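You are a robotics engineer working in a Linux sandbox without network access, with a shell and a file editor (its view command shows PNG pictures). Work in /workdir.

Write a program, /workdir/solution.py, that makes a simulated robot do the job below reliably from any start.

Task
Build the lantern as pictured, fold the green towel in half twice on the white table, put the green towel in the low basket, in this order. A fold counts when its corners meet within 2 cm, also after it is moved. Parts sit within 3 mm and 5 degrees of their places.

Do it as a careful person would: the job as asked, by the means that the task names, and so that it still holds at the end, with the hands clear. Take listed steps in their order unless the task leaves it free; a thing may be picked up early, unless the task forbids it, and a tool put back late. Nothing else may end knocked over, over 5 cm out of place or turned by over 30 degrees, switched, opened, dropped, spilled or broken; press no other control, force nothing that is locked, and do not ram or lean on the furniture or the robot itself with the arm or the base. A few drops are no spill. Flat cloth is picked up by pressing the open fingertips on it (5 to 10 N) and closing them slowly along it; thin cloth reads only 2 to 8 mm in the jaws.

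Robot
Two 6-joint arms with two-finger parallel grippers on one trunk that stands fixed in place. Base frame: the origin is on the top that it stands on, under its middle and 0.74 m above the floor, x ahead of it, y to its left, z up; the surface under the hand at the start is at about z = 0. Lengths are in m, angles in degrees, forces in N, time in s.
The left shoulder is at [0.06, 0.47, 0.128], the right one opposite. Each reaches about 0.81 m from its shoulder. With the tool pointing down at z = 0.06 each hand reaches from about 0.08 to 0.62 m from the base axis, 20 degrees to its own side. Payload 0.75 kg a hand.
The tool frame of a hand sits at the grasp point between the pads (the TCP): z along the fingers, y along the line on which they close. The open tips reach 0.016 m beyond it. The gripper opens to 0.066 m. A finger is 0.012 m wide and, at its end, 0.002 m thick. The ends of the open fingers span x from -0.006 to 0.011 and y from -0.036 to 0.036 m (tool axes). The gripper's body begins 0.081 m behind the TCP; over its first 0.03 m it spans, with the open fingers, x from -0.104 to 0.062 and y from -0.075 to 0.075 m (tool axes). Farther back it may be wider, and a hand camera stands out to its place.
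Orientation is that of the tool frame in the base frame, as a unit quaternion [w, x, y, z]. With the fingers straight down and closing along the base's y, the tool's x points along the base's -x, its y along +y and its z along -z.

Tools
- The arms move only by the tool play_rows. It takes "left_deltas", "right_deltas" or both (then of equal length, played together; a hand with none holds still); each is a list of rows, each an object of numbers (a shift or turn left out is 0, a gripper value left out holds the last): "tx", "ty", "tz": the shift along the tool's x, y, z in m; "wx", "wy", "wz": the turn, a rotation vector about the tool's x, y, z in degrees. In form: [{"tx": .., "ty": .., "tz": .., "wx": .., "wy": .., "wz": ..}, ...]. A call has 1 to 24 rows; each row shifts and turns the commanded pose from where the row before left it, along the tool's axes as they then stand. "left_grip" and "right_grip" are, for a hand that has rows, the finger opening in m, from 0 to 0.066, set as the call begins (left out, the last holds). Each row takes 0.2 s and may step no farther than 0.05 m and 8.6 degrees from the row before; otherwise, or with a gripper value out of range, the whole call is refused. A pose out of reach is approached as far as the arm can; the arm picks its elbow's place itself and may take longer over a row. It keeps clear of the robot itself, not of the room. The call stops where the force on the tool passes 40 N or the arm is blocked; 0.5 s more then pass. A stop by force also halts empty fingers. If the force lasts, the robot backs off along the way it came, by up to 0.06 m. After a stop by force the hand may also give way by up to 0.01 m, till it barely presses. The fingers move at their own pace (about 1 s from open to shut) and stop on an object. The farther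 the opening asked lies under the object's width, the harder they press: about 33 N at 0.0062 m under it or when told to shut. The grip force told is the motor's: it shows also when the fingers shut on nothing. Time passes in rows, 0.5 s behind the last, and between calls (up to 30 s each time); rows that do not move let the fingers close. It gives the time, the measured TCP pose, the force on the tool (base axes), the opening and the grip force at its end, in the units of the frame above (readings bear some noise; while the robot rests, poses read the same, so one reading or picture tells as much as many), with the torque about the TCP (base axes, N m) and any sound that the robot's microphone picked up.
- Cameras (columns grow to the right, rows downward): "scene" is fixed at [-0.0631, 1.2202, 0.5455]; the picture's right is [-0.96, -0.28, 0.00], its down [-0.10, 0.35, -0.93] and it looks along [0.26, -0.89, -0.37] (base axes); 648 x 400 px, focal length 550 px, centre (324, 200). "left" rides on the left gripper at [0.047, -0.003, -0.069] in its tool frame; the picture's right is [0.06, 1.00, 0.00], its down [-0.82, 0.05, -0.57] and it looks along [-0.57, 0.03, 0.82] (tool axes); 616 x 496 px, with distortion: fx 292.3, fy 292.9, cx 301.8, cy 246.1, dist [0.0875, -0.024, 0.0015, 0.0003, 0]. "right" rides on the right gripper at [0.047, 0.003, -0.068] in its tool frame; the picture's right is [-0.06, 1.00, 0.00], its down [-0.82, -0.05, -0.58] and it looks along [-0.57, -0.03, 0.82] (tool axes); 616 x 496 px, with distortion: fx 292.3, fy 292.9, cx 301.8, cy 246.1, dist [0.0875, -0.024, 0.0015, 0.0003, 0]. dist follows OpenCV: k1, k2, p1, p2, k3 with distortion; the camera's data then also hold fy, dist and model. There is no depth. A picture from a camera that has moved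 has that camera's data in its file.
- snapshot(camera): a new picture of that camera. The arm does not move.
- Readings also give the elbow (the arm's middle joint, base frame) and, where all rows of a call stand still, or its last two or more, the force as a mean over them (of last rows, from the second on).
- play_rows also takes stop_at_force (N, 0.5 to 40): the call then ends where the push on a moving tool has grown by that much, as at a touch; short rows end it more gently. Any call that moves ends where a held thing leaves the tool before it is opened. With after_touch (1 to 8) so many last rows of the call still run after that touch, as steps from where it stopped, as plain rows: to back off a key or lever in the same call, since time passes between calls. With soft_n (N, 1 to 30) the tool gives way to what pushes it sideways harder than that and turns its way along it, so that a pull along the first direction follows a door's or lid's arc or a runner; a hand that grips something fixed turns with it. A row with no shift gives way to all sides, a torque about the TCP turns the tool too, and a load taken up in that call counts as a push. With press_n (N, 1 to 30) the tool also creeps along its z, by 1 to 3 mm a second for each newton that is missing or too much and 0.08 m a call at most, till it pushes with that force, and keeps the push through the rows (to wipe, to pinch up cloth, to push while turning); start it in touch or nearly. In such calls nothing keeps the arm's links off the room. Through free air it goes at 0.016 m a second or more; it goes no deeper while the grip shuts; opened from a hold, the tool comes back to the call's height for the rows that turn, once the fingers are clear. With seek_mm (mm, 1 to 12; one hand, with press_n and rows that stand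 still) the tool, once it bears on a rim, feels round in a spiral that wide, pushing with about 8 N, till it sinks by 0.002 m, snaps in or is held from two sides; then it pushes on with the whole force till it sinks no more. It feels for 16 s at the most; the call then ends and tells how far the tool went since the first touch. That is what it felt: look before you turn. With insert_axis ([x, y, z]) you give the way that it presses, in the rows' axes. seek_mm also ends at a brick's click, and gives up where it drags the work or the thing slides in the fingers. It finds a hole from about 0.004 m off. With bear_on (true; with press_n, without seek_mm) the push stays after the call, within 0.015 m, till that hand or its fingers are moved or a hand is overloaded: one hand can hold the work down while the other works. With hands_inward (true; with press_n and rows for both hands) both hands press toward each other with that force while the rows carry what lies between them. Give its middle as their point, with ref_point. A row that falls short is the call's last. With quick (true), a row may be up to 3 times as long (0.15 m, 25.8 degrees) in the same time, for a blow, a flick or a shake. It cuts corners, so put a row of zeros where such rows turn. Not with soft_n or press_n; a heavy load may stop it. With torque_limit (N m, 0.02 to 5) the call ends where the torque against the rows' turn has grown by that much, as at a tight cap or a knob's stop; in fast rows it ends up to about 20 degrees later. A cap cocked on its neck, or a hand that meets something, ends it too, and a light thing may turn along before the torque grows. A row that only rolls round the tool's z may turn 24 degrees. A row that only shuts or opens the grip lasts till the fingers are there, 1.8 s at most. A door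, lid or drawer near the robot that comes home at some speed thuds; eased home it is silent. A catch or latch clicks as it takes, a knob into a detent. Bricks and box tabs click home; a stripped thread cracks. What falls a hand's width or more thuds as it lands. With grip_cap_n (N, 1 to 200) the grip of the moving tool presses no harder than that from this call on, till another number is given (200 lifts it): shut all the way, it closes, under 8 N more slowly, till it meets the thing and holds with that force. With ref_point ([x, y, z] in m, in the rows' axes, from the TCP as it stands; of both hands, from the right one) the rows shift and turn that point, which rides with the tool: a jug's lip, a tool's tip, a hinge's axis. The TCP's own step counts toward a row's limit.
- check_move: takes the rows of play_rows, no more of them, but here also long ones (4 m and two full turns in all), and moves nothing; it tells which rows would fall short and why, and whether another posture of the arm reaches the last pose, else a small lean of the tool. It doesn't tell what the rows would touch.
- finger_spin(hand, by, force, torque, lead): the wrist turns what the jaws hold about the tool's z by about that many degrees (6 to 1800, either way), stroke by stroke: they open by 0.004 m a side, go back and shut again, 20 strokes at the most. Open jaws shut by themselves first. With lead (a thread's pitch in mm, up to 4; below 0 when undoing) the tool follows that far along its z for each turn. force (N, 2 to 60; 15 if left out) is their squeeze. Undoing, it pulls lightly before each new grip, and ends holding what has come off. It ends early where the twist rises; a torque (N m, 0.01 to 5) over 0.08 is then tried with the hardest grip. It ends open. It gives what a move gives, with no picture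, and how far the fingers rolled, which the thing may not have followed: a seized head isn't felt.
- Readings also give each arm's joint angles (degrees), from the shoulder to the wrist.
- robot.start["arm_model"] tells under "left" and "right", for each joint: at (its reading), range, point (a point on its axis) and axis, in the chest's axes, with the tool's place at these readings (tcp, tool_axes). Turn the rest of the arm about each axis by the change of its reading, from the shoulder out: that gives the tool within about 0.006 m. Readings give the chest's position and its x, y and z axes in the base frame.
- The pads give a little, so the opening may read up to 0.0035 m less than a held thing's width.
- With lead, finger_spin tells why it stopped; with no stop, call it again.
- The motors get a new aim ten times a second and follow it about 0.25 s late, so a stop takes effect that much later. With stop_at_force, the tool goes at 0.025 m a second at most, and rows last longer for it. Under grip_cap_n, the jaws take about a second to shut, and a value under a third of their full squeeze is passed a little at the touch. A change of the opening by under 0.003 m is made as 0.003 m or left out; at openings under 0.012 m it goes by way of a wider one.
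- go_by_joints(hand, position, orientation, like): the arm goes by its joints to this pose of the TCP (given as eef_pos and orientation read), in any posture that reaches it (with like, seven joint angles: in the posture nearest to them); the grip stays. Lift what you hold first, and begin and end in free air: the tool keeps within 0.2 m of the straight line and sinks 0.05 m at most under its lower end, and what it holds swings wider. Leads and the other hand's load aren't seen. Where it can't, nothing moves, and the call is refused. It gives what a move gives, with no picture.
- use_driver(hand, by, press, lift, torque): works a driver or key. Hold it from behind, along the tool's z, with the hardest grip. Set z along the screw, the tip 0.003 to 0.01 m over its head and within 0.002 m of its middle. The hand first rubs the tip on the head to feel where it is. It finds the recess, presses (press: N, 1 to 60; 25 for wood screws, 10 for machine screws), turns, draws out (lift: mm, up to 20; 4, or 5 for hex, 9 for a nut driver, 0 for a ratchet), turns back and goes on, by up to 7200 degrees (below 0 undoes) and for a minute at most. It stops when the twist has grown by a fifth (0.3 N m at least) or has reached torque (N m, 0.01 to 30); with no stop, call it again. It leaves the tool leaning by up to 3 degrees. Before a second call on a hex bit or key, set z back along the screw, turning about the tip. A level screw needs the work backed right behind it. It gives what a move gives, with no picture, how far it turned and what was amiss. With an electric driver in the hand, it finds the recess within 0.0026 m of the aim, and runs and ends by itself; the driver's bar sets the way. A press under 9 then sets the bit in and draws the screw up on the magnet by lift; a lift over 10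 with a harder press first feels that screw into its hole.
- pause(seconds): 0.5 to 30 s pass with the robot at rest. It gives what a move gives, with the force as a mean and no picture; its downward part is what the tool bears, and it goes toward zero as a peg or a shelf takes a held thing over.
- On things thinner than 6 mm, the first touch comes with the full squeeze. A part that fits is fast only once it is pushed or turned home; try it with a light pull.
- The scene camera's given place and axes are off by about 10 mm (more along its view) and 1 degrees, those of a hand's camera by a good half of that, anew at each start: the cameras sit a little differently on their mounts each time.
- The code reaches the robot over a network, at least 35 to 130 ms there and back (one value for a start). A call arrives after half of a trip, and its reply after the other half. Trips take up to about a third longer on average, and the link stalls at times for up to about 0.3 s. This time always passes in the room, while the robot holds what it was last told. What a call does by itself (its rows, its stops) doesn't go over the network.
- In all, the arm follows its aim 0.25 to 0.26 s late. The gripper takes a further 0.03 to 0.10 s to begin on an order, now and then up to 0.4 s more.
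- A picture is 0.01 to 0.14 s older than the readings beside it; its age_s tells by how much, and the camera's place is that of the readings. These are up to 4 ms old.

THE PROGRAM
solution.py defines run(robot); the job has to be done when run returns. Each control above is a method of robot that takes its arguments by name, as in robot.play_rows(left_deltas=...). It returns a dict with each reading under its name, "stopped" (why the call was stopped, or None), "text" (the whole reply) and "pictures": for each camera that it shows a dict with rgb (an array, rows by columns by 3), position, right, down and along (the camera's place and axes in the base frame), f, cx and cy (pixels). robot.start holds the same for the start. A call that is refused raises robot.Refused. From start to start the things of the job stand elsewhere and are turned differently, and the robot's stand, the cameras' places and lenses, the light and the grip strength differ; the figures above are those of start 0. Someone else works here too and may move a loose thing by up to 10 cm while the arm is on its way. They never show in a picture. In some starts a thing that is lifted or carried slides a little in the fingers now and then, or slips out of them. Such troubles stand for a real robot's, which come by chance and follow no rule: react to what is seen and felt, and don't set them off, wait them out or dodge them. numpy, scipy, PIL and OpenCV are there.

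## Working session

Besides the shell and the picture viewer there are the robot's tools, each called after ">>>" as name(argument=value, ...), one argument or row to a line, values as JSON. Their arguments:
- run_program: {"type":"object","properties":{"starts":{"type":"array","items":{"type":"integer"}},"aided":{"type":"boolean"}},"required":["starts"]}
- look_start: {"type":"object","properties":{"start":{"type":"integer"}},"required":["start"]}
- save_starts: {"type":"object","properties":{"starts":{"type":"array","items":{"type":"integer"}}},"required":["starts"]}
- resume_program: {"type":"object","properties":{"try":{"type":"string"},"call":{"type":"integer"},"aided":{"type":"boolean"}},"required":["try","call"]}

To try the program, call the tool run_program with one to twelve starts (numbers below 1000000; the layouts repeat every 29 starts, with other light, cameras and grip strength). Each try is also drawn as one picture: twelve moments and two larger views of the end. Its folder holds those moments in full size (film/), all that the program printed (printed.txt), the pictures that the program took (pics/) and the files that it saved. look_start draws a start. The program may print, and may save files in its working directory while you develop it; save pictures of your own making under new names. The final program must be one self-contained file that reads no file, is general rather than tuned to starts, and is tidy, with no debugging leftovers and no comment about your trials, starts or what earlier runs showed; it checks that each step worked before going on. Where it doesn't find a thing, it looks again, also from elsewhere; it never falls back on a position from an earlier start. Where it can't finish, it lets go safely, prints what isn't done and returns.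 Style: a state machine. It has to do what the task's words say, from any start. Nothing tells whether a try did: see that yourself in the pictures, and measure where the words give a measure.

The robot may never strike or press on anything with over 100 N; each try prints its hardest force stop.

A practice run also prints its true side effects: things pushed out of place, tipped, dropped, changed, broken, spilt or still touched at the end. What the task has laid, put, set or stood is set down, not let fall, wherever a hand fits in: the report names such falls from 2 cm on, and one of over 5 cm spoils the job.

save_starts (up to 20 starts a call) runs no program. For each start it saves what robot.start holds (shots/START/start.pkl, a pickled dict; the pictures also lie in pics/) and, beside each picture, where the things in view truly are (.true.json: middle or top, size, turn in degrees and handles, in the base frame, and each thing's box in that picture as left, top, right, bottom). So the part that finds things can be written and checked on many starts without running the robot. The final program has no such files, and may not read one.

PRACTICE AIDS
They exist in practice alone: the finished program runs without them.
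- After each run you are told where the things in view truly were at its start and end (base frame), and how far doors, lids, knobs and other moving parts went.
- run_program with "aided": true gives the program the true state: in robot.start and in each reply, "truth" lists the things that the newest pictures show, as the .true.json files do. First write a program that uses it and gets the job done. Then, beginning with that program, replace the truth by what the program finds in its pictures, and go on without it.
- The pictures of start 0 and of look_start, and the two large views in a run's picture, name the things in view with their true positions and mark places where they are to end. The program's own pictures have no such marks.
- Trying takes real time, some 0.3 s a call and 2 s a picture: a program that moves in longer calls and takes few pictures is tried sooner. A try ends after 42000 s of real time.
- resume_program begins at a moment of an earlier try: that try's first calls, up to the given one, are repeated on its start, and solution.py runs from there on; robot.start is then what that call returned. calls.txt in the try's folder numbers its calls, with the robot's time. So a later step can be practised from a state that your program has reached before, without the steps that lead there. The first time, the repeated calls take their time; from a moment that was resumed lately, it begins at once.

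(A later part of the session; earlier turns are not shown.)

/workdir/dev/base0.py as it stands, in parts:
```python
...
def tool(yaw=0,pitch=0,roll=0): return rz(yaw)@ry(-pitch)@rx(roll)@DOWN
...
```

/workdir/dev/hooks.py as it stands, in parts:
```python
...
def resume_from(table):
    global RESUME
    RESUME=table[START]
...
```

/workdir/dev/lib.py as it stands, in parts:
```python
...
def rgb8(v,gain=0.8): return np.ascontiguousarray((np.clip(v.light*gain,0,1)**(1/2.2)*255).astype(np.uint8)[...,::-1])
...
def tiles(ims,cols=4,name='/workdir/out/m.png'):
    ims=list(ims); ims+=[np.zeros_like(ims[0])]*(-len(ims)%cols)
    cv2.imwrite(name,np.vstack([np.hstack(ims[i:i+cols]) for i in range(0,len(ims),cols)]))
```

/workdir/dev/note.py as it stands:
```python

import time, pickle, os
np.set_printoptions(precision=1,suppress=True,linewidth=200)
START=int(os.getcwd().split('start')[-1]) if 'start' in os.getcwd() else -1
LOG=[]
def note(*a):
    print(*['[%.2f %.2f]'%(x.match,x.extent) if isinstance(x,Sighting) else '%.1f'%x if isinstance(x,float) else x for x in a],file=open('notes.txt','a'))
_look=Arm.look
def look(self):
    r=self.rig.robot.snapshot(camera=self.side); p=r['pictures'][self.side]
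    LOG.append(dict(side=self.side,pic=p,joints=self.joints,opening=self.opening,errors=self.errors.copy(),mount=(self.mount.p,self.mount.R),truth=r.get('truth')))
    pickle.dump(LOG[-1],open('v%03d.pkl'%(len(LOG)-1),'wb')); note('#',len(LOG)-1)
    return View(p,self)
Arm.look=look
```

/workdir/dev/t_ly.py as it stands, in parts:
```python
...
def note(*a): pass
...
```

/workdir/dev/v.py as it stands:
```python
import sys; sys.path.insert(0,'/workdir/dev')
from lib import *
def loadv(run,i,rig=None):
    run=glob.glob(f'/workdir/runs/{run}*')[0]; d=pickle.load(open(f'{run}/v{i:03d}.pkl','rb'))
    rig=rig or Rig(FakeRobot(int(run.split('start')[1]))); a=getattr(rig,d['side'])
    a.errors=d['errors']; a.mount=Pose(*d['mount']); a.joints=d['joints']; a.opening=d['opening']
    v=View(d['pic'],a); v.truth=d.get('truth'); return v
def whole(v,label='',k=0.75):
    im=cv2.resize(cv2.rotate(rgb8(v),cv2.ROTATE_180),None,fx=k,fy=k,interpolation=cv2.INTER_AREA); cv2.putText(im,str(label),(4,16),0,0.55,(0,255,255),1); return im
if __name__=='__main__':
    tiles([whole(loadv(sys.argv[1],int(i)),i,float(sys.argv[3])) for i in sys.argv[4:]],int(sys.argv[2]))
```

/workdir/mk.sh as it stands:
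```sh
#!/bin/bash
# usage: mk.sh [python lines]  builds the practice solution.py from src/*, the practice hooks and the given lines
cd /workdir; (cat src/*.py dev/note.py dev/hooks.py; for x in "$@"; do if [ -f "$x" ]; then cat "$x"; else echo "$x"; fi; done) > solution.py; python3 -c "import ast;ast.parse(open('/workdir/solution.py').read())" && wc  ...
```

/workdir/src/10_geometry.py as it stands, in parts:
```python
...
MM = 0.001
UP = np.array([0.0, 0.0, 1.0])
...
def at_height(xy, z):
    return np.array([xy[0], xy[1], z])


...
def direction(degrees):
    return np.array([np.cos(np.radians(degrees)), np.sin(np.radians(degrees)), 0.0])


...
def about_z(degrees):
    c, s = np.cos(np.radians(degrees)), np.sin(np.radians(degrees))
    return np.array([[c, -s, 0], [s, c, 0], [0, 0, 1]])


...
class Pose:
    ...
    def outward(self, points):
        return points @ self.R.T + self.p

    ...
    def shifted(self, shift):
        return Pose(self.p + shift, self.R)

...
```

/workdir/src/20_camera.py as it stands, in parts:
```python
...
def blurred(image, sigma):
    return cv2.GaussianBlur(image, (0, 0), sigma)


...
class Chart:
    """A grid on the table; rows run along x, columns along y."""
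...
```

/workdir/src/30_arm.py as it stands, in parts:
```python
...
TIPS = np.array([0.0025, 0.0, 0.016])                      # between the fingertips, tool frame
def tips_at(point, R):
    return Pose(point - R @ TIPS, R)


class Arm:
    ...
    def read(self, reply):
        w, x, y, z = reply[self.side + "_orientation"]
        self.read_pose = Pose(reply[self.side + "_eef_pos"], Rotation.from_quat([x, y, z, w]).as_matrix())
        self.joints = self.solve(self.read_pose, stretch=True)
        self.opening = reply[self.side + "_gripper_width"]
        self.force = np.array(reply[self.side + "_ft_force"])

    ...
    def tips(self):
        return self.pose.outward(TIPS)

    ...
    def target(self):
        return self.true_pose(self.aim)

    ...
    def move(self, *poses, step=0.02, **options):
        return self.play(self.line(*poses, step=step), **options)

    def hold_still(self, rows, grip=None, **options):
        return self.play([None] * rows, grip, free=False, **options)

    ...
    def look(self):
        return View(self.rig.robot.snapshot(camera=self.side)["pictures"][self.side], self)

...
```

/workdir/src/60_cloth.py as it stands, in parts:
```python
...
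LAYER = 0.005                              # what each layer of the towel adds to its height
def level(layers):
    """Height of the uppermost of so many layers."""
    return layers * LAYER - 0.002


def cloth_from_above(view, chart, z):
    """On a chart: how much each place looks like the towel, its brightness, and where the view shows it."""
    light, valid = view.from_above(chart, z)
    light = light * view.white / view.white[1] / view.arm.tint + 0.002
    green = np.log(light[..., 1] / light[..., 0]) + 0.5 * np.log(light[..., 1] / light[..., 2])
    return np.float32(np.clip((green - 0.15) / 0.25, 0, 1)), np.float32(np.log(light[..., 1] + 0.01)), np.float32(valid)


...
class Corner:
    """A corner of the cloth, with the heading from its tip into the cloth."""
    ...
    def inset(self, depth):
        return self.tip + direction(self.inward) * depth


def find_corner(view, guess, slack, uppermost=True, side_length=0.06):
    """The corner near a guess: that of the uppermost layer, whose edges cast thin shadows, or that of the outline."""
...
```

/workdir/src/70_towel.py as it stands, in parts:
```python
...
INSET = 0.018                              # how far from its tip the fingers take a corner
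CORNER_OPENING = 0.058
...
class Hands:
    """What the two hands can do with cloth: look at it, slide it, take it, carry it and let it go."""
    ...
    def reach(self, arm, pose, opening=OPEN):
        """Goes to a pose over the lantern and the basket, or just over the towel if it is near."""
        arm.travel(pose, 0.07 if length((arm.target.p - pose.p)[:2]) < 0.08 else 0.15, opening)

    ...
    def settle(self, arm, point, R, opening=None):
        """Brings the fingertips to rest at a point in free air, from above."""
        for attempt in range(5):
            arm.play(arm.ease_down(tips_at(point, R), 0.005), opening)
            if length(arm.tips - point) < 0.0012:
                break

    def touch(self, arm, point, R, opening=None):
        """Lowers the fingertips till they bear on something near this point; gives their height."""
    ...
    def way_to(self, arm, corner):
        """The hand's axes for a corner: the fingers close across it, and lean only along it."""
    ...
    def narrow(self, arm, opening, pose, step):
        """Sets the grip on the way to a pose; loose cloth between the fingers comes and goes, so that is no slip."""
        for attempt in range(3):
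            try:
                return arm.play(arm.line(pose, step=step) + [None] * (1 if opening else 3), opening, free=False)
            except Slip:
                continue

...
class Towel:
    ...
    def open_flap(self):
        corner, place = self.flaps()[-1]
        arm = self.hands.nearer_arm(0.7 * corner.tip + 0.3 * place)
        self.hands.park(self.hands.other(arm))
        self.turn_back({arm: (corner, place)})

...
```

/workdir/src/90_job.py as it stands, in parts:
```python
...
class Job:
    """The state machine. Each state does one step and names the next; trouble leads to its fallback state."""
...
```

```bash
cd /workdir && cp -r src bak_src_16 && for d in runs/126_start2*; do echo -n "${d: -3}:" $(grep -h '== open_flap' $d/notes.txt | cut -d' ' -f4) "; "; done; echo; sed -n 20,95p src/20_camera.py; grep -n -A6 "^def sample\|^def blurred" src/*.py
```

```text
253: 187 213 ; 254: 266 294 ; 255: 184 211 ; 256: 170 195 ; 257: 197 220 ; 259: 196 218 ; 260: 202 235 ; 261: 218 249 ; 262: 197 230 ; 263: 208 ; 264: 180 210 ; 265: 202 230 ; 
    """The clearest rise of a mix of colours along each normal: its place, and its slope against the darker side."""
    steps = np.arange(-reach - 2.5, reach + 2.51, 0.5)
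    profile = (sample(image, pixels[:, None] + normals[:, None] * steps[:, None]) * mix[..., None, :]).sum(2)
    rise = profile[:, 5:-3] - profile[:, 3:-5]
    before, peak, after = rise[:, :-2], rise[:, 1:-1], rise[:, 2:]
    darker = np.minimum(np.abs(profile[:, :-10]), np.abs(profile[:, 10:]))
    contrast = peak / (darker + 0.02) * ((peak >= before) & (peak >= after))
    offset = steps[5:-5] + 0.25 * (before - after) / np.minimum(before - 2 * peak + after, -1e-9)
    best = np.arange(len(pixels)), contrast.argmax(1)
    return pixels + normals * np.clip(offset[best], -reach, reach)[:, None], contrast[best]


# Outline of a finger as its camera sees it (mm, tool frame, y from the pad outward):
# the far edge, the end and the near edge.
FINGER_EDGES = np.array([[[-20.56, 4.87, -33.32], [-1.90, -0.36, 16.0]],
                         [[-1.48, -0.14, 16.0], [6.24, -0.10, 16.0]],
                         [[7.20, 4.14, 13.89], [16.44, 20.54, -28.34]]])


def finger_points(points, side, opening):
    return (np.asarray(points) * MM + [0, opening / 2, 0]) * [1, side, 1]


class View:
    """A picture of a hand camera, with the readings that tell where it was taken from."""

    def __init__(self, picture, arm):
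        self.arm, self.joints, self.opening = arm, arm.joints, arm.opening
        self.focal = np.array([picture["f"], picture["fy"]])
        self.centre = np.array([picture["cx"], picture["cy"]]) - 0.5
        self.lens = np.array(picture["dist"], float)
        self.light = blurred((picture["rgb"].astype(np.float32) / 255) ** 2.2, 0.7)
        self.height, self.width = self.light.shape[:2]
        self.white = np.median(self.light[self.light[..., 1] >= np.percentile(self.light[..., 1], 85)], axis=0)
        self.light /= self.white
        coolness = np.clip(blurred((self.light[..., 2] + 0.03) / (self.light[..., 0] + 0.03), 0.7), 0.6, 1.05) ** 3
        self.channels = np.dstack([self.light, coolness])
        self.place()

    def place(self):
        """Takes the camera's pose and the fingers' outline from the arm's present calibration."""
        self.tool = self.arm.true_pose(self.joints)
        self.camera = self.tool * self.arm.mount
        far, end, near = FINGER_EDGES
        outline = np.array([far[0] + (far[0] - far[1]) * 0.6, far[1], near[0] + [-1, -4.5, 3], near[1],
                            near[1] + [4, 15, -6], near[1] + [4, 70, -6], [-20, 70, -50]])
        outline = np.vstack([np.linspace(a, b, 8) for a, b in zip(outline, np.roll(outline, -1, 0))])
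        fingers = np.zeros((self.height, self.width), np.uint8)
        for side in (1, -1):
            points = self.arm.mount.inward(finger_points(outline, side, self.opening))
            cv2.fillPoly(fingers, [np.int32(self.pixels(points))], 1)
        self.clear = 1 - cv2.dilate(fingers, disc(5)).astype(np.float32)
        self.clear[:3] = self.clear[-3:] = self.clear[:, :3] = self.clear[:, -3:] = 0

    def pixels(self, points):
        """Pixels of points in the camera's frame."""
        depth = np.maximum(points[..., 2], 1e-3)
        x, y = np.clip(points[..., 0] / depth, -4, 4), np.clip(points[..., 1] / depth, -4, 4)
        k1, k2, p1, p2, k3 = self.lens
        r2 = np.minimum(x * x + y * y, 2.2)
        gain = 1 + r2 * (k1 + r2 * (k2 + r2 * k3))
        bent = [x * gain + 2 * p1 * x * y + p2 * (r2 + 2 * x * x), y * gain + p1 * (r2 + 2 * y * y) + 2 * p2 * x * y]
        return np.stack(bent, -1) * self.focal + self.centre

    def project(self, points):
        return self.pixels(self.camera.inward(points))

    def shows(self, pixels):
        return sample(self.clear, pixels) > 0.99

    def from_above(self, chart, z=0.0):
        """The picture laid on the level z as a chart, and where that is valid."""
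        pixels = self.project(chart.points(z))
        return sample(self.light, pixels), self.shows(pixels)


src/20_camera.py:4:def sample(image, pixels):
src/20_camera.py-5-    pixels = np.asarray(pixels, np.float32)
src/20_camera.py-6-    if pixels.ndim == 2:
src/20_camera.py-7-        return sample(image, pixels[:, None])[:, 0]
src/20_camera.py-8-    return cv2.remap(image, pixels[..., 0], pixels[..., 1], cv2.INTER_LINEAR, borderMode=cv2.BORDER_REPLICATE)
src/20_camera.py-9-
src/20_camera.py-10-
src/20_camera.py:11:def blurred(image, sigma):
src/20_camera.py-12-    return cv2.GaussianBlur(image, (0, 0), sigma)
src/20_camera.py-13-
src/20_camera.py-14-
src/20_camera.py-15-def disc(radius):
src/20_camera.py-16-    return cv2.getStructuringElement(cv2.MORPH_ELLIPSE, (2 * radius + 1, 2 * radius + 1))
src/20_camera.py-17-
```

```bash
cd /workdir && cat > dev/flapx.py <<'EOF'
def take(self, arm, corner, below=0):
    R = self.way_to(arm, corner)
    self.reach(arm, tips_at(corner.inset(INSET) + UP * 0.05, R))
    corner = find_corner(arm.look(), corner, 0.04)
    place = corner.inset(INSET)
    under = self.touch(arm, at_height(place, LAYER), R, CORNER_OPENING)
    note('PLACE',*corner.tip/MM,corner.inward,under/MM)
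    for h in (0.008,0.0065,0.005,0.0035,0.002):
        self.settle(arm, at_height(place, under + 0.02), R, CORNER_OPENING)
        arm.move(tips_at(at_height(place, under+h + 0.0005), R), step=0.002, free=False)
        if arm.tips[2] > under+h + 0.0005: arm.move(arm.target.shifted(UP * (under+h - arm.tips[2])), step=0.0015, free=False)
        at=arm.tips[2]-under; arm.look(); arm.hold_still(5, grip=0); arm.look(); note('TRY',at/MM,arm.opening/MM)
        self.narrow(arm,0,arm.target.shifted(UP*0.025),0.005); arm.look(); note('LIFT',arm.opening/MM)
        self.narrow(arm,0,arm.target.shifted(-UP*0.02),0.005); arm.hold_still(5,grip=CORNER_OPENING)
    raise SystemExit
Hands.take=take
def _s(job):
    try: job.towel.open_flap()
    except SystemExit: pass
Job.open_flap=_s
resume_from({s:('126_start%d'%s,c) for s,c in {253:187,255:184,259:218,263:208}.items()})
EOF
./mk.sh dev/flapx.py
```

```text
2284 solution.py
```

>>> resume_program(
  try="126_start263",
  call=208,
)

```text
start 263: the program ran to its end; ended at 468 s after 65 calls; force stops 0; side effects: fresh towel is still touched; picture: runs/140_start263/film.png
truly, at the start (base frame, m): lantern foot middle [0.176, 0.269, 0.015], turned -8.0 degrees; lantern cup middle [0.418, 0.377, 0.007], turned -84.0 degrees; lantern tealight middle [0.264, 0.118, 0.009], turned -103.0 degrees; lantern glass middle [0.32, 0.317, 0.035], turned 168.0 degrees; lantern band middle [0.5, 0.286, 0.008], turned 100.0 degrees; lantern crown middle [0.318, 0.463, 0.013], turned -140.0 degrees; green towel middle [0.327, -0.092, 0.004], its own corners [[0.229, -0.343, 0.003], [0.35, -0.199, 0.008], [0.408, 0.164, 0.003], [0.349, -0.029, 0.008]], 81% lying open; white table top [0.35, -0.1, 0.0], turned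 -90.0 degrees; low basket top [0.388, -0.462, 0.004], turned -91.0 degrees; leaflet middle [0.626, -0.094, 0.133], turned -92.0 degrees; low basket middle [0.388, -0.462, 0.034], turned -91.0 degrees; laundry powder box middle [0.7, 0.25, 0.118], turned -90.0 degrees
truly, at the end (base frame, m): lantern foot middle [0.453, 0.481, 0.015], turned -46.0 degrees; lantern glass middle [0.454, 0.481, 0.059], turned 99.0 degrees; lantern band middle [0.455, 0.481, 0.032], turned 25.0 degrees; lantern crown middle [0.454, 0.481, 0.1], turned 154.0 degrees; green towel middle [0.329, -0.076, 0.006], its own corners [[0.221, -0.306, 0.003], [0.348, -0.164, 0.008], [0.415, 0.147, 0.003], [0.35, -0.031, 0.025]], 70% lying open; white table top [0.35, -0.1, 0.0], turned -90.0 degrees; low basket top [0.388, -0.462, 0.004], turned -91.0 degrees; low basket middle [0.388, -0.462, 0.034], turned -91.0 degrees; leaflet middle [0.626, -0.094, 0.133], turned -92.0 degrees; parts bin middle [0.395, -0.66, 0.063], turned -90.0 degrees
```

>>> resume_program(
  try="126_start255",
  call=184,
)

```text
start 255: the program ran to its end; ended at 418 s after 65 calls; force stops 0; side effects: none; picture: runs/141_start255/film.png
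truly, at the start (base frame, m): lantern foot middle [0.112, 0.094, 0.015], turned -138.0 degrees; lantern cup middle [0.392, 0.319, 0.007], turned 46.0 degrees; lantern tealight middle [0.264, 0.349, 0.009], turned -99.0 degrees; lantern glass middle [0.342, 0.215, 0.035], turned -153.0 degrees; lantern band middle [0.484, 0.29, 0.008], turned -105.0 degrees; lantern crown middle [0.096, 0.332, 0.013], turned 93.0 degrees; green towel middle [0.379, -0.098, 0.004], its own corners [[0.244, -0.331, 0.003], [0.386, -0.207, 0.008], [0.499, 0.143, 0.003], [0.411, -0.039, 0.008]], 81% lying open; white table top [0.35, -0.1, 0.0], turned -90.0 degrees; low basket top [0.374, -0.463, 0.004], turned -92.0 degrees; leaflet middle [0.652, -0.12, 0.133], turned -86.0 degrees; laundry powder box middle [0.7, 0.25, 0.118], turned -90.0 degrees; low basket middle [0.374, -0.463, 0.034], turned -92.0 degrees
truly, at the end (base frame, m): lantern foot middle [0.334, 0.431, 0.015], turned -42.0 degrees; lantern glass middle [0.334, 0.432, 0.059], turned -174.0 degrees; lantern band middle [0.333, 0.433, 0.032], turned -90.0 degrees; lantern crown middle [0.335, 0.432, 0.1], turned 162.0 degrees; green towel middle [0.38, -0.096, 0.006], its own corners [[0.247, -0.324, 0.003], [0.386, -0.193, 0.008], [0.505, 0.113, 0.003], [0.399, -0.035, 0.019]], 74% lying open; white table top [0.35, -0.1, 0.0], turned -90.0 degrees; low basket top [0.374, -0.463, 0.004], turned -92.0 degrees; leaflet middle [0.652, -0.12, 0.133], turned -86.0 degrees; low basket middle [0.374, -0.463, 0.034], turned -92.0 degrees; parts bin middle [0.395, -0.66, 0.063], turned -90.0 degrees; laundry powder box middle [0.7, 0.25, 0.118], turned -90.0 degrees
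```

>>> resume_program(
  try="126_start259",
  call=218,
)

```text
start 259: the program ran to its end; ended at 443 s after 57 calls; force stops 0; side effects: none; picture: runs/142_start259/film.png
truly, at the start (base frame, m): lantern foot middle [0.14, 0.176, 0.015], turned -114.0 degrees; lantern cup middle [0.246, 0.407, 0.007], turned -132.0 degrees; lantern tealight middle [0.393, 0.273, 0.009], turned -175.0 degrees; lantern glass middle [0.471, 0.173, 0.035], turned -94.0 degrees; lantern band middle [0.121, 0.298, 0.008], turned -161.0 degrees; lantern crown middle [0.375, 0.352, 0.013], turned -119.0 degrees; green towel middle [0.306, -0.111, 0.004], its own corners [[0.189, -0.354, 0.003], [0.321, -0.22, 0.008], [0.408, 0.138, 0.003], [0.334, -0.051, 0.008]], 81% lying open; white table top [0.35, -0.1, 0.0], turned -90.0 degrees; leaflet middle [0.639, -0.081, 0.133], turned -93.0 degrees; laundry powder box middle [0.7, 0.25, 0.118], turned -90.0 degrees; low basket middle [0.377, -0.461, 0.034], turned -90.0 degrees; parts bin middle [0.65, 0.46, 0.063], turned -90.0 degrees
truly, at the end (base frame, m): lantern foot middle [0.442, 0.451, 0.015], turned -88.0 degrees; lantern band middle [0.443, 0.452, 0.032], turned -132.0 degrees; lantern crown middle [0.442, 0.451, 0.1], turned 170.0 degrees; green towel middle [0.297, -0.093, 0.004], its own corners [[0.19, -0.343, 0.003], [0.324, -0.202, 0.013], [0.405, 0.148, 0.003], [0.115, 0.098, 0.006]], 93% lying open; white table top [0.35, -0.1, 0.0], turned -90.0 degrees; low basket top [0.377, -0.461, 0.004], turned -90.0 degrees; low basket middle [0.377, -0.461, 0.034], turned -90.0 degrees; leaflet middle [0.639, -0.081, 0.133], turned -93.0 degrees; fabric softener middle [0.7, -0.45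, 0.132], turned -90.0 degrees
```

```bash
cd /workdir/dev && cat > t_weave.py <<'EOF'
from v import *
import lib; lib.note=lambda *a:None
def alike(before,after,spot):
    chart=Chart(spot-0.012,spot+0.012,0.0005); out=[]
    for v in (before,after):
        g,b,val=cloth_from_above(v,chart,spot[2]); out.append((blurred(b,1)-blurred(b,5),val.mean()))
    return cv2.matchTemplate(out[0][0],out[1][0][4:-4,4:-4],cv2.TM_CCOEFF_NORMED).max(),min(out[0][1],out[1][1])
ims=[]
for run in sys.argv[1:]:
    d=glob.glob('/workdir/runs/%s*'%run)[0]; L=open(d+'/notes.txt').read().split('\n')
    for i,l in enumerate(L):
        if l.startswith('PLACE'): p=list(map(float,l.split()[1:])); c=Corner(np.array([p[0],p[1],3])*MM,p[3]); print(d[-3:],l)
        if l.startswith('TRY'):
            k=int(L[i-1].split()[1]); a,b,e=(loadv(run,j) for j in (k-1,k,k+1)); lift=[x for x in L[i:] if x.startswith('LIFT')][0]
            print(k,l,lift,*['%.2f/%.1f'%alike(a,b,c.inset(s)) for s in (-0.015,-0.022,-0.03)],'| lifted',*['%.2f/%.1f'%alike(a,e,c.inset(s)) for s in (-0.015,-0.022,-0.03)])
EOF
python3 t_weave.py 140 141 142; python3 v.py 140 6 0.38 1 2 3 4 5 6 7 8 9 10 11 12 13 14 15
```

```text
263 PLACE 349.6 -26.9 8.0 153.0 3.2
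2 TRY 8.4 3.9 LIFT 3.9 0.05/0.9 0.10/0.7 -0.02/0.3 | lifted 0.15/0.9 0.15/0.7 0.15/0.3
5 TRY 7.2 5.1 LIFT 5.1 0.10/0.9 0.04/0.6 0.23/0.3 | lifted 0.12/1.0 0.11/0.7 0.11/0.3
8 TRY 5.9 4.7 LIFT 4.7 0.63/0.9 0.81/0.6 0.92/0.3 | lifted 0.71/0.9 0.68/0.7 0.41/0.3
11 TRY 4.3 4.3 LIFT 4.3 0.22/0.9 0.24/0.6 0.47/0.2 | lifted 0.14/0.9 0.16/0.7 0.39/0.3
14 TRY 1.7 6.2 LIFT 6.2 0.07/0.9 0.01/0.7 0.09/0.3 | lifted 0.08/0.9 0.05/0.7 0.29/0.3
255 PLACE 411.5 -39.3 8.0 143.8 6.1
2 TRY 8.7 0.0 LIFT 0.0 0.09/0.0 0.16/0.0 0.24/0.0 | lifted 0.19/0.1 0.15/0.0 0.25/0.0
5 TRY 5.0 3.6 LIFT 3.6 0.13/0.2 0.16/0.2 0.09/0.3 | lifted 0.04/0.0 0.10/0.0 0.12/0.1
8 TRY 4.5 4.2 LIFT 4.2 0.06/0.2 0.04/0.3 0.16/0.4 | lifted -0.06/0.0 0.16/0.1 0.12/0.1
11 TRY 3.8 3.8 LIFT 3.8 0.09/0.2 0.05/0.2 0.07/0.3 | lifted 0.12/0.0 0.08/0.0 0.22/0.1
14 TRY 1.7 3.8 LIFT 3.8 0.06/0.2 0.08/0.2 0.15/0.3 | lifted 0.14/0.0 0.06/0.1 0.11/0.1
259 PLACE 322.0 -202.6 8.0 -25.6 5.6
2 TRY 7.8 0.0 LIFT 0.0 0.98/1.0 0.99/0.9 0.98/0.6 | lifted 0.96/1.0 0.97/1.0 0.89/0.7
5 TRY 7.0 0.0 LIFT 0.0 0.97/1.0 0.98/1.0 0.98/0.7 | lifted 0.96/1.0 0.96/1.0 0.89/0.7
8 TRY 4.9 3.7 LIFT 3.7 0.88/1.0 0.98/0.9 0.95/0.7 | lifted 0.95/1.0 0.97/0.9 0.86/0.7
11 TRY 3.0 3.4 LIFT 3.4 0.98/1.0 0.99/0.9 0.97/0.7 | lifted 0.95/1.0 0.96/0.9 0.88/0.7
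14 TRY 0.6 3.1 LIFT 3.1 0.97/1.0 0.98/0.9 0.97/0.6 | lifted 0.97/1.0 0.98/0.9 0.91/0.6
```

View /workdir/out/m.png

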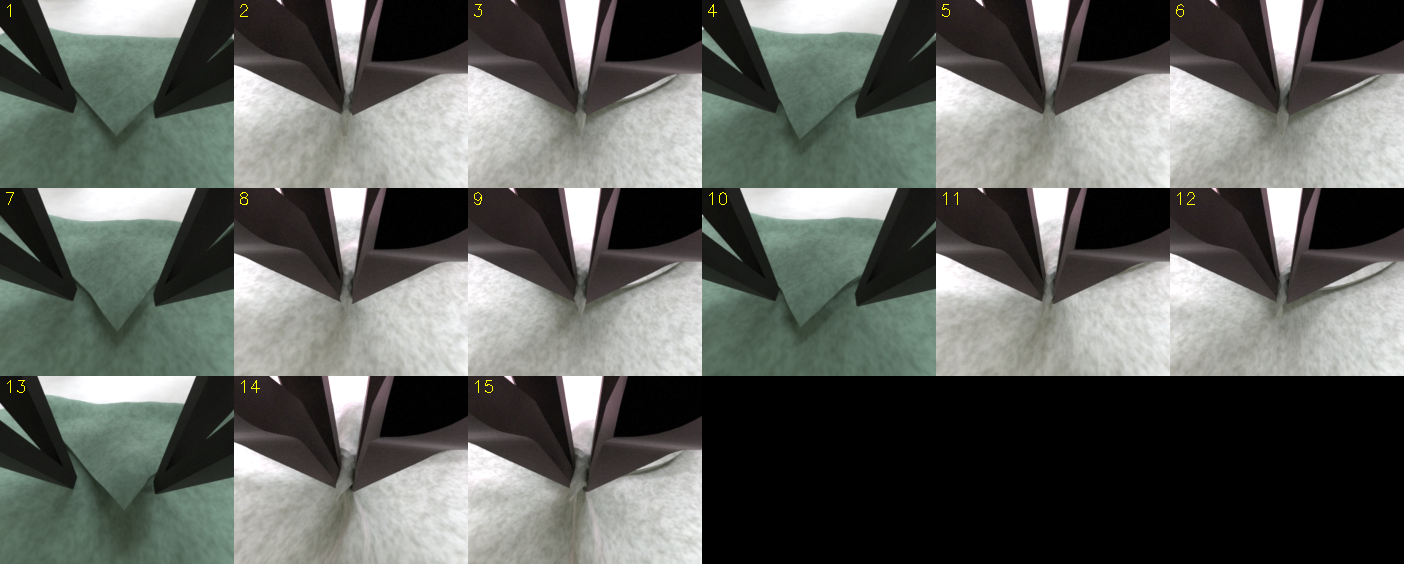

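```bash
cd /workdir/dev && cat > t_sweep.py <<'EOF'
from v import *
import lib; lib.note=lambda *a:None
def sweep(a,b,spot,r=0.01):
    chart=Chart(spot-r,spot+r,0.0005); res=[]
    for z in np.arange(-0.012,0.03,0.0005):
        o=[]
        for v in (a,b):
            g,br,val=cloth_from_above(v,chart,z); o.append(blurred(br,1.2)-blurred(br,5))
            if val.mean()<0.9: o=None; break
        res.append((np.corrcoef(o[0].ravel(),o[1].ravel())[0,1] if o else -1,z))
    c,z=max(res); return '%5.1f(%.1f)'%(z/MM,c) if c>0.4 else '    -     '
for run in sys.argv[1:]:
    d=glob.glob('/workdir/runs/%s*'%run)[0]; L=open(d+'/notes.txt').read().split('\n')
    l=[l for l in L if l.startswith('PLACE')][0]; p=list(map(float,l.split()[1:])); c=Corner(np.array([p[0],p[1],3])*MM,p[3]); print(d[-3:],l)
    a,b=loadv(run,0),loadv(run,1); print('tips',a.tool.outward(TIPS)/MM,b.tool.outward(TIPS)/MM, 'true corners',[x['own_corners'] for x in a.truth or [] if x['name']=='green towel'])
    for s in (-0.07,-0.05,-0.03,-0.015,0.02,0.04,0.06,0.08):
        print('%4d'%(s/MM),*[sweep(a,b,c.inset(s)+direction(c.inward+90)*t) for t in (-0.06,-0.04,-0.02,0,0.02,0.04,0.06)])
EOF
python3 t_sweep.py 140 141 142
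```

```text
263 PLACE 349.6 -26.9 8.0 153.0 3.2
tips [338.23 -16.61  58.06] [333.78 -20.16  11.19] true corners []
 -70     -          -          -          -          -          -          -     
 -50     -          -          -          -          -          -          -     
 -30     -          -          -          -          -          -          -     
 -15     -        1.5(0.9)   1.5(0.9)  -1.5(0.9)   0.5(0.9)   1.0(0.9)   0.5(0.9)
  20     -          -       -0.5(0.7)   9.5(0.9)   5.0(1.0)     -          -     
  40     -          -        9.0(0.9)   9.0(0.9)   9.5(0.9)     -          -     
  60     -          -        9.0(0.9)   8.0(0.9)   8.5(0.9)   9.0(0.9)     -     
  80     -          -        8.0(0.9)   8.5(0.9)   8.0(0.9)   8.5(0.9)     -     
255 PLACE 411.5 -39.3 8.0 143.8 6.1
tips [401.54 -27.68  61.21] [397.43 -28.66  14.87] true corners []
 -70     -        5.5(0.9)   5.0(0.9)   5.0(0.9)   5.0(0.9)   5.0(0.9)     -     
 -50     -        5.0(0.9)   5.0(0.9)   5.0(0.9)   5.0(0.8)   5.0(0.9)     -     
 -30     -          -        5.0(0.8)   5.0(0.9)   5.0(0.9)     -          -     
 -15     -          -        5.0(0.9)   6.0(0.8)   5.0(0.9)     -          -     
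  20   4.0(1.0)     -        7.5(0.4)  11.0(0.9)   9.5(0.6)     -        6.0(0.8)
  40   5.5(0.9)   9.5(0.8)  10.0(0.9)  10.5(0.9)  11.5(0.9)  11.5(0.8)   7.0(0.9)
  60     -          -          -          -          -          -          -     
  80     -          -          -          -          -          -          -     
259 PLACE 322.0 -202.6 8.0 -25.6 5.6
tips [ 337.24 -194.2    58.78] [ 337.83 -209.91   13.51] true corners []
 -70     -          -          -          -          -          -          -     
 -50     -          -          -          -          -          -          -     
 -30   1.5(0.8) -12.0(0.6)     -          -          -          -          -     
 -15   6.5(1.0)   8.5(1.0)   6.5(1.0)   4.0(0.9)   3.5(0.9)   3.0(1.0)   3.0(0.9)
  20     -          -        2.5(0.8)   6.5(0.9)     -          -          -     
  40     -          -        7.0(0.9)   8.0(0.9)   8.0(0.8)     -          -     
  60     -      -10.0(0.6)   8.0(0.9)   8.0(0.9)   9.5(0.8)     -          -     
  80     -       10.0(0.8)   8.0(0.9)   7.0(0.8)   8.5(0.9)     -          -     
```

```bash
cd /workdir/dev && cat > x.py <<'EOF'
from v import *
ims=[]
for run,ks in (('140',(1,2,3)),('141',(4,5,6))):
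    for k in ks:
        v=loadv(run,k); im=rgb8(v); g=cv2.cvtColor(im,cv2.COLOR_BGR2GRAY).astype(np.float32); g=np.log(g+8); g=np.clip(128+ (g-blurred(g,25))*420,0,255).astype(np.uint8)
        ims.append(cv2.resize(cv2.rotate(g,cv2.ROTATE_180),None,fx=0.8,fy=0.8,interpolation=cv2.INTER_AREA))
tiles(ims,3)
EOF
python3 x.py
```

```text
(no output)
```

View /workdir/out/m.png

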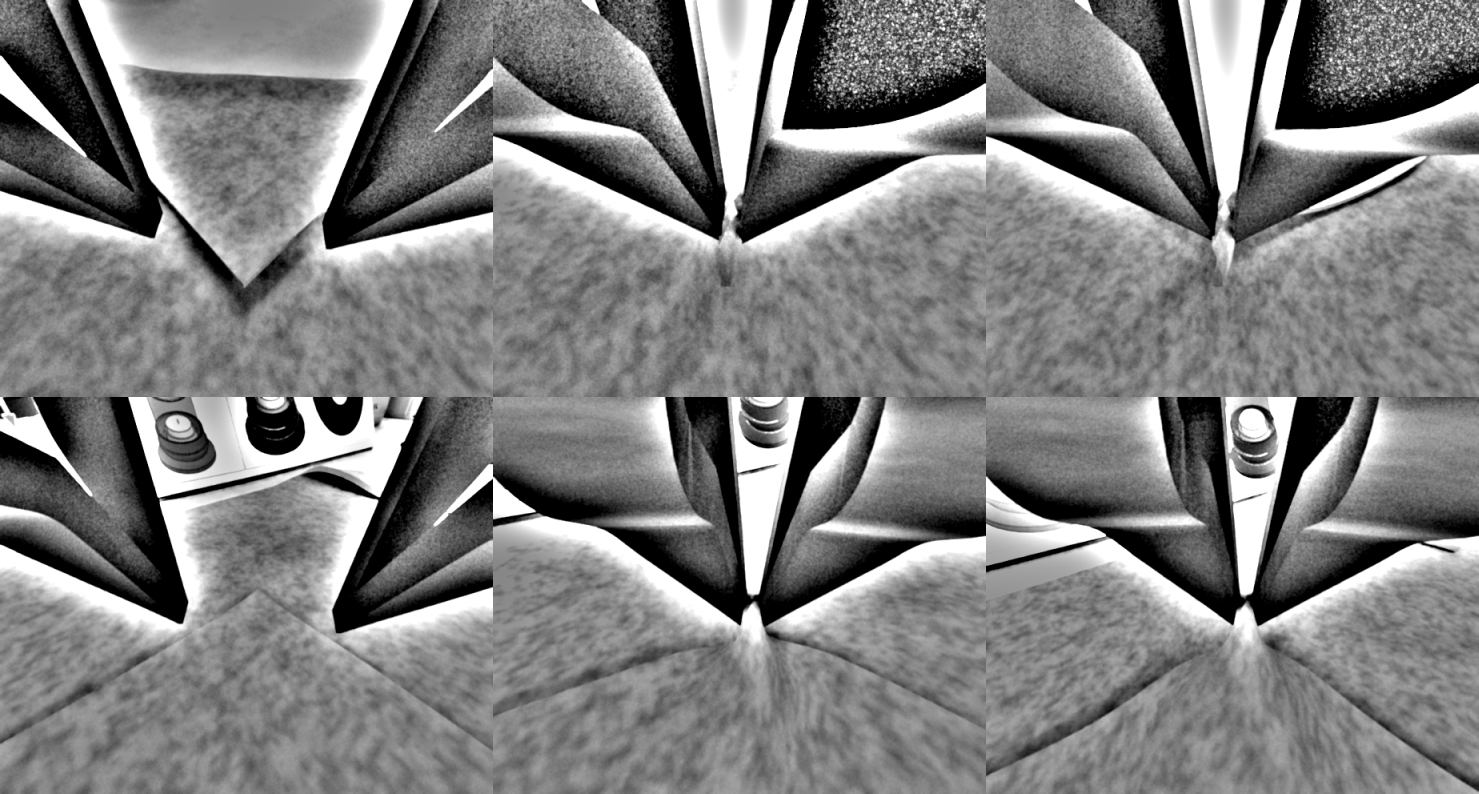

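```bash
cd /workdir && grep '== open_flap' runs/120_start248/notes.txt; cat > dev/flapx.py <<'EOF'
RUN=int(os.getcwd().split('/')[-1][:3])
def alike(before,after,spot):
    chart=Chart(spot-0.01,spot+0.01,0.0005); out=[]
    for v in (before,after):
        g,b,val=cloth_from_above(v,chart,level(1)); out.append((blurred(b,1)-blurred(b,5),val.mean()))
    return '%.2f/%.1f'%(cv2.matchTemplate(out[0][0],out[1][0][4:-4,4:-4],cv2.TM_CCOEFF_NORMED).max(),min(out[0][1],out[1][1]))
def take(self, arm, corner, below=0):
    inset,skew,side,h=VARS[RUN]
    R = about_z(skew)@self.way_to(arm, corner)
    self.reach(arm, tips_at(corner.inset(INSET) + UP * 0.05, R))
    before=arm.look(); corner = find_corner(before, corner, 0.04)
    place = corner.inset(inset)+direction(corner.inward+90)*side
    under = self.touch(arm, at_height(place, LAYER), R, CORNER_OPENING)
    note('PLACE',*corner.tip/MM,corner.inward,under/MM,VARS[RUN])
    self.settle(arm, at_height(place, under + 0.02), R, CORNER_OPENING)
    arm.move(tips_at(at_height(place, under+h + 0.0005), R), step=0.002, free=False)
    if arm.tips[2] > under+h + 0.0005: arm.move(arm.target.shifted(UP * (under+h - arm.tips[2])), step=0.0015, free=False)
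    at=arm.tips[2]-under; arm.look(); arm.hold_still(5, grip=0); arm.look(); note('TRY',at/MM,arm.opening/MM)
    self.narrow(arm,0,arm.target.shifted(UP*0.025),0.005); v=arm.look(); 
    note('LIFT',arm.opening/MM,*[alike(before,v,place+R[:,0]*0.02+R[:,1]*y) for y in (-0.05,0,0.05)])
    return corner
Hands.take=take
UNTIL='look_at_towel'
VARS={143:(0.011,0,0,0.0045),144:(0.026,0,0,0.0045),145:(0.018,25,0,0.0045),146:(0.018,0,0.008,0.0045),147:(0.018,-25,0,0.0045),148:(0.018,0,0,0.0045)}
resume_from({s:('126_start%d'%s,c) for s,c in {253:187,255:184,259:218,263:208}.items()})
EOF
./mk.sh dev/flapx.py
```

```text
== open_flap call 192 real 298
2288 solution.py
```

>>> resume_program(
  try="126_start263",
  call=208,
  aided=true,
)

```text
start 263: the program ran to its end; ended at 391 s after 26 calls; force stops 0; side effects: none; picture: runs/143_start263/film.png
truly, at the start (base frame, m): lantern foot middle [0.176, 0.269, 0.015], turned -8.0 degrees; lantern cup middle [0.418, 0.377, 0.007], turned -84.0 degrees; lantern tealight middle [0.264, 0.118, 0.009], turned -103.0 degrees; lantern glass middle [0.32, 0.317, 0.035], turned 168.0 degrees; lantern band middle [0.5, 0.286, 0.008], turned 100.0 degrees; lantern crown middle [0.318, 0.463, 0.013], turned -140.0 degrees; green towel middle [0.327, -0.092, 0.004], its own corners [[0.229, -0.343, 0.003], [0.35, -0.199, 0.008], [0.408, 0.164, 0.003], [0.349, -0.029, 0.008]], 81% lying open; white table top [0.35, -0.1, 0.0], turned -90.0 degrees; low basket top [0.388, -0.462, 0.004], turned -91.0 degrees; leaflet middle [0.626, -0.094, 0.133], turned -92.0 degrees; low basket middle [0.388, -0.462, 0.034], turned -91.0 degrees; laundry powder box middle [0.7, 0.25, 0.118], turned -90.0 degrees
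truly, at the end (base frame, m): lantern foot middle [0.453, 0.481, 0.015], turned -46.0 degrees; lantern glass middle [0.454, 0.481, 0.059], turned 99.0 degrees; lantern band middle [0.455, 0.481, 0.032], turned 25.0 degrees; lantern crown middle [0.454, 0.481, 0.1], turned 154.0 degrees; green towel middle [0.315, -0.077, 0.004], its own corners [[0.23, -0.331, 0.003], [0.348, -0.183, 0.008], [0.407, 0.161, 0.003], [0.119, 0.105, 0.004]], 91% lying open; white table top [0.35, -0.1, 0.0], turned -90.0 degrees; low basket top [0.388, -0.462, 0.004], turned -91.0 degrees; low basket middle [0.388, -0.462, 0.034], turned -91.0 degrees; parts bin middle [0.395, -0.66, 0.063], turned -90.0 degrees
```

>>> resume_program(
  try="126_start263",
  call=208,
  aided=true,
)

```text
start 263: the program ran to its end; ended at 396 s after 26 calls; force stops 0; side effects: none; picture: runs/144_start263/film.png
truly, at the start (base frame, m): lantern foot middle [0.176, 0.269, 0.015], turned -8.0 degrees; lantern cup middle [0.418, 0.377, 0.007], turned -84.0 degrees; lantern tealight middle [0.264, 0.118, 0.009], turned -103.0 degrees; lantern glass middle [0.32, 0.317, 0.035], turned 168.0 degrees; lantern band middle [0.5, 0.286, 0.008], turned 100.0 degrees; lantern crown middle [0.318, 0.463, 0.013], turned -140.0 degrees; green towel middle [0.327, -0.092, 0.004], its own corners [[0.229, -0.343, 0.003], [0.35, -0.199, 0.008], [0.408, 0.164, 0.003], [0.349, -0.029, 0.008]], 81% lying open; white table top [0.35, -0.1, 0.0], turned -90.0 degrees; low basket top [0.388, -0.462, 0.004], turned -91.0 degrees; leaflet middle [0.626, -0.094, 0.133], turned -92.0 degrees; low basket middle [0.388, -0.462, 0.034], turned -91.0 degrees; laundry powder box middle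 [0.7, 0.25, 0.118], turned -90.0 degrees
truly, at the end (base frame, m): lantern foot middle [0.453, 0.481, 0.015], turned -46.0 degrees; lantern glass middle [0.454, 0.481, 0.059], turned 99.0 degrees; lantern band middle [0.455, 0.481, 0.032], turned 25.0 degrees; lantern crown middle [0.454, 0.481, 0.1], turned 154.0 degrees; green towel middle [0.315, -0.086, 0.004], its own corners [[0.229, -0.343, 0.003], [0.35, -0.197, 0.008], [0.407, 0.155, 0.003], [0.123, 0.099, 0.007]], 92% lying open; white table top [0.35, -0.1, 0.0], turned -90.0 degrees; low basket top [0.388, -0.462, 0.004], turned -91.0 degrees; low basket middle [0.388, -0.462, 0.034], turned -91.0 degrees; parts bin middle [0.395, -0.66, 0.063], turned -90.0 degrees
```

>>> resume_program(
  try="126_start263",
  call=208,
  aided=true,
)

```text
start 263: the program ran to its end; ended at 395 s after 25 calls; force stops 0; side effects: none; picture: runs/145_start263/film.png
truly, at the start (base frame, m): lantern foot middle [0.176, 0.269, 0.015], turned -8.0 degrees; lantern cup middle [0.418, 0.377, 0.007], turned -84.0 degrees; lantern tealight middle [0.264, 0.118, 0.009], turned -103.0 degrees; lantern glass middle [0.32, 0.317, 0.035], turned 168.0 degrees; lantern band middle [0.5, 0.286, 0.008], turned 100.0 degrees; lantern crown middle [0.318, 0.463, 0.013], turned -140.0 degrees; green towel middle [0.327, -0.092, 0.004], its own corners [[0.229, -0.343, 0.003], [0.35, -0.199, 0.008], [0.408, 0.164, 0.003], [0.349, -0.029, 0.008]], 81% lying open; white table top [0.35, -0.1, 0.0], turned -90.0 degrees; low basket top [0.388, -0.462, 0.004], turned -91.0 degrees; leaflet middle [0.626, -0.094, 0.133], turned -92.0 degrees; low basket middle [0.388, -0.462, 0.034], turned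 -91.0 degrees; laundry powder box middle [0.7, 0.25, 0.118], turned -90.0 degrees
truly, at the end (base frame, m): lantern foot middle [0.453, 0.481, 0.015], turned -46.0 degrees; lantern glass middle [0.454, 0.481, 0.059], turned 99.0 degrees; lantern band middle [0.455, 0.481, 0.032], turned 25.0 degrees; lantern crown middle [0.454, 0.481, 0.1], turned 154.0 degrees; green towel middle [0.313, -0.087, 0.004], its own corners [[0.229, -0.343, 0.003], [0.35, -0.199, 0.008], [0.401, 0.16, 0.003], [0.117, 0.093, 0.009]], 93% lying open; white table top [0.35, -0.1, 0.0], turned -90.0 degrees; low basket top [0.388, -0.462, 0.004], turned -91.0 degrees; low basket middle [0.388, -0.462, 0.034], turned -91.0 degrees; parts bin middle [0.395, -0.66, 0.063], turned -90.0 degrees
```

>>> resume_program(
  try="126_start263",
  call=208,
  aided=true,
)

```text
start 263: the program ran to its end; ended at 391 s after 23 calls; force stops 0; side effects: none; picture: runs/146_start263/film.png
truly, at the start (base frame, m): lantern foot middle [0.176, 0.269, 0.015], turned -8.0 degrees; lantern cup middle [0.418, 0.377, 0.007], turned -84.0 degrees; lantern tealight middle [0.264, 0.118, 0.009], turned -103.0 degrees; lantern glass middle [0.32, 0.317, 0.035], turned 168.0 degrees; lantern band middle [0.5, 0.286, 0.008], turned 100.0 degrees; lantern crown middle [0.318, 0.463, 0.013], turned -140.0 degrees; green towel middle [0.327, -0.092, 0.004], its own corners [[0.229, -0.343, 0.003], [0.35, -0.199, 0.008], [0.408, 0.164, 0.003], [0.349, -0.029, 0.008]], 81% lying open; white table top [0.35, -0.1, 0.0], turned -90.0 degrees; low basket top [0.388, -0.462, 0.004], turned -91.0 degrees; leaflet middle [0.626, -0.094, 0.133], turned -92.0 degrees; low basket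 middle [0.388, -0.462, 0.034], turned -91.0 degrees; laundry powder box middle [0.7, 0.25, 0.118], turned -90.0 degrees
truly, at the end (base frame, m): lantern foot middle [0.453, 0.481, 0.015], turned -46.0 degrees; lantern glass middle [0.454, 0.481, 0.059], turned 99.0 degrees; lantern band middle [0.455, 0.481, 0.032], turned 25.0 degrees; lantern crown middle [0.454, 0.481, 0.1], turned 154.0 degrees; green towel middle [0.315, -0.087, 0.004], its own corners [[0.229, -0.342, 0.003], [0.35, -0.199, 0.008], [0.409, 0.155, 0.003], [0.127, 0.099, 0.006]], 92% lying open; white table top [0.35, -0.1, 0.0], turned -90.0 degrees; low basket top [0.388, -0.462, 0.004], turned -91.0 degrees; low basket middle [0.388, -0.462, 0.034], turned -91.0 degrees; parts bin middle [0.395, -0.66, 0.063], turned -90.0 degrees
```

```bash
cd /workdir && for r in runs/14[3-9]*; do echo $r; grep -h -e PLACE -e TRY -e LIFT -e TROUBLE $r/notes.txt | tr '\n' ' '; grep TRUTH $r/notes.txt | sed 's/.*top/top/'; done
```

```text
runs/143_start263
PLACE 349.6 -26.9 8.0 153.0 3.0 (0.011, 0, 0, 0.0045) TRY 5.1 3.5 LIFT 3.5 0.21/1.0 0.26/1.0 0.14/1.0 top 18 open 0.91
runs/144_start263
PLACE 349.6 -25.9 8.0 153.0 5.1 (0.026, 0, 0, 0.0045) TRY 4.4 4.7 LIFT 4.7 0.26/1.0 0.17/1.0 0.46/1.0 top 18 open 0.92
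runs/145_start263
PLACE 349.6 -26.9 8.0 153.0 6.0 (0.018, 25, 0, 0.0045) TRY 4.7 5.1 LIFT 5.1 0.17/1.0 0.07/1.0 0.19/1.0 top 18 open 0.93
runs/146_start263
PLACE 349.6 -26.9 8.0 153.0 5.8 (0.018, 0, 0.008, 0.0045) TRY 3.7 5.1 LIFT 5.1 0.09/1.0 0.05/1.0 0.87/1.0 top 18 open 0.92
```

```bash
cd /workdir/dev && cat > x.py <<'EOF'
from v import *
ims=[]
for k in (1,3):
  for run in ('143','144','145','146'):
        v=loadv(run,k); im=rgb8(v); g=cv2.cvtColor(im,cv2.COLOR_BGR2GRAY).astype(np.float32); g=np.log(g+8); g=np.clip(128+ (g-blurred(g,25))*350,0,255).astype(np.uint8)
        ims.append(cv2.resize(cv2.rotate(g,cv2.ROTATE_180)[150:],None,fx=0.6,fy=0.6,interpolation=cv2.INTER_AREA))
tiles(ims,4)
EOF
python3 x.py
```

```text
(no output)
```

View /workdir/out/m.png

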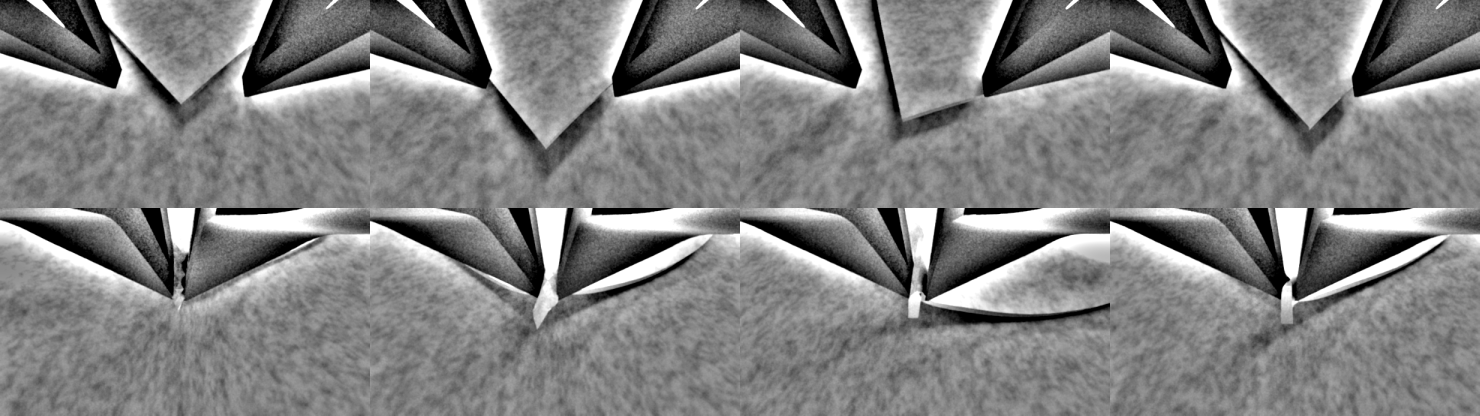

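```bash
cd /workdir && cat > dev/flapx.py <<'EOF'
def alike(before,after,spot):
    chart=Chart(spot-0.01,spot+0.01,0.0005); out=[]
    for v in (before,after):
        g,b,val=cloth_from_above(v,chart,level(1)); out.append((blurred(b,1)-blurred(b,5),val.mean()))
    return '%.2f'%cv2.matchTemplate(out[0][0],out[1][0][4:-4,4:-4],cv2.TM_CCOEFF_NORMED).max() if min(out[0][1],out[1][1])>0.8 else '-'
def take(self, arm, corner, below=0):
  for inset,skew,side,h in VARS:
    R = about_z(skew)@self.way_to(arm, corner)
    self.reach(arm, tips_at(corner.inset(INSET) + UP * 0.05, R))
    corner = find_corner(arm.look(), corner, 0.04)
    if corner is None: break
    place = corner.inset(inset)+direction(corner.inward+90)*side
    under = self.touch(arm, at_height(place, LAYER), R, CORNER_OPENING)
    self.settle(arm, at_height(place, under + 0.02), R, CORNER_OPENING)
    arm.move(tips_at(at_height(place, under+h + 0.0005), R), step=0.002, free=False)
    if arm.tips[2] > under+h + 0.0005: arm.move(arm.target.shifted(UP * (under+h - arm.tips[2])), step=0.0015, free=False)
    at=arm.tips[2]-under; before=arm.look(); arm.hold_still(5, grip=0); w=arm.opening
    self.narrow(arm,0,arm.target.shifted(UP*0.025),0.005); v=arm.look(); 
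    note('LIFT',arm.side,inset/MM,skew,side/MM,'touch',under/MM,'at',at/MM,'w',w/MM,arm.opening/MM,*[alike(before,v,place+R[:,0]*x+R[:,1]*y) for x,y in ((0.025,-0.045),(0.035,0),(0.025,0.045))])
    self.narrow(arm,0,arm.target.shifted(-UP*0.02),0.005); arm.hold_still(5,grip=CORNER_OPENING); arm.move(arm.target.shifted(UP*0.04))
  raise SystemExit
Hands.take=take
def _s(job):
    try: job.towel.open_flap()
    except SystemExit: pass
Job.open_flap=_s
VARS=[(0.018,25,0,0.0045),(0.018,0,0,0.0045),(0.018,-25,0,0.0045),(0.018,0,0.009,0.0045),(0.018,0,-0.009,0.0045),(0.026,0,0,0.0045)]
resume_from({**{s:('126_start%d'%s,c) for s,c in {253:187,255:184,259:196,256:170,263:208}.items()},248:('120_start248',192)})
EOF
./mk.sh dev/flapx.py
```

```text
2291 solution.py
```

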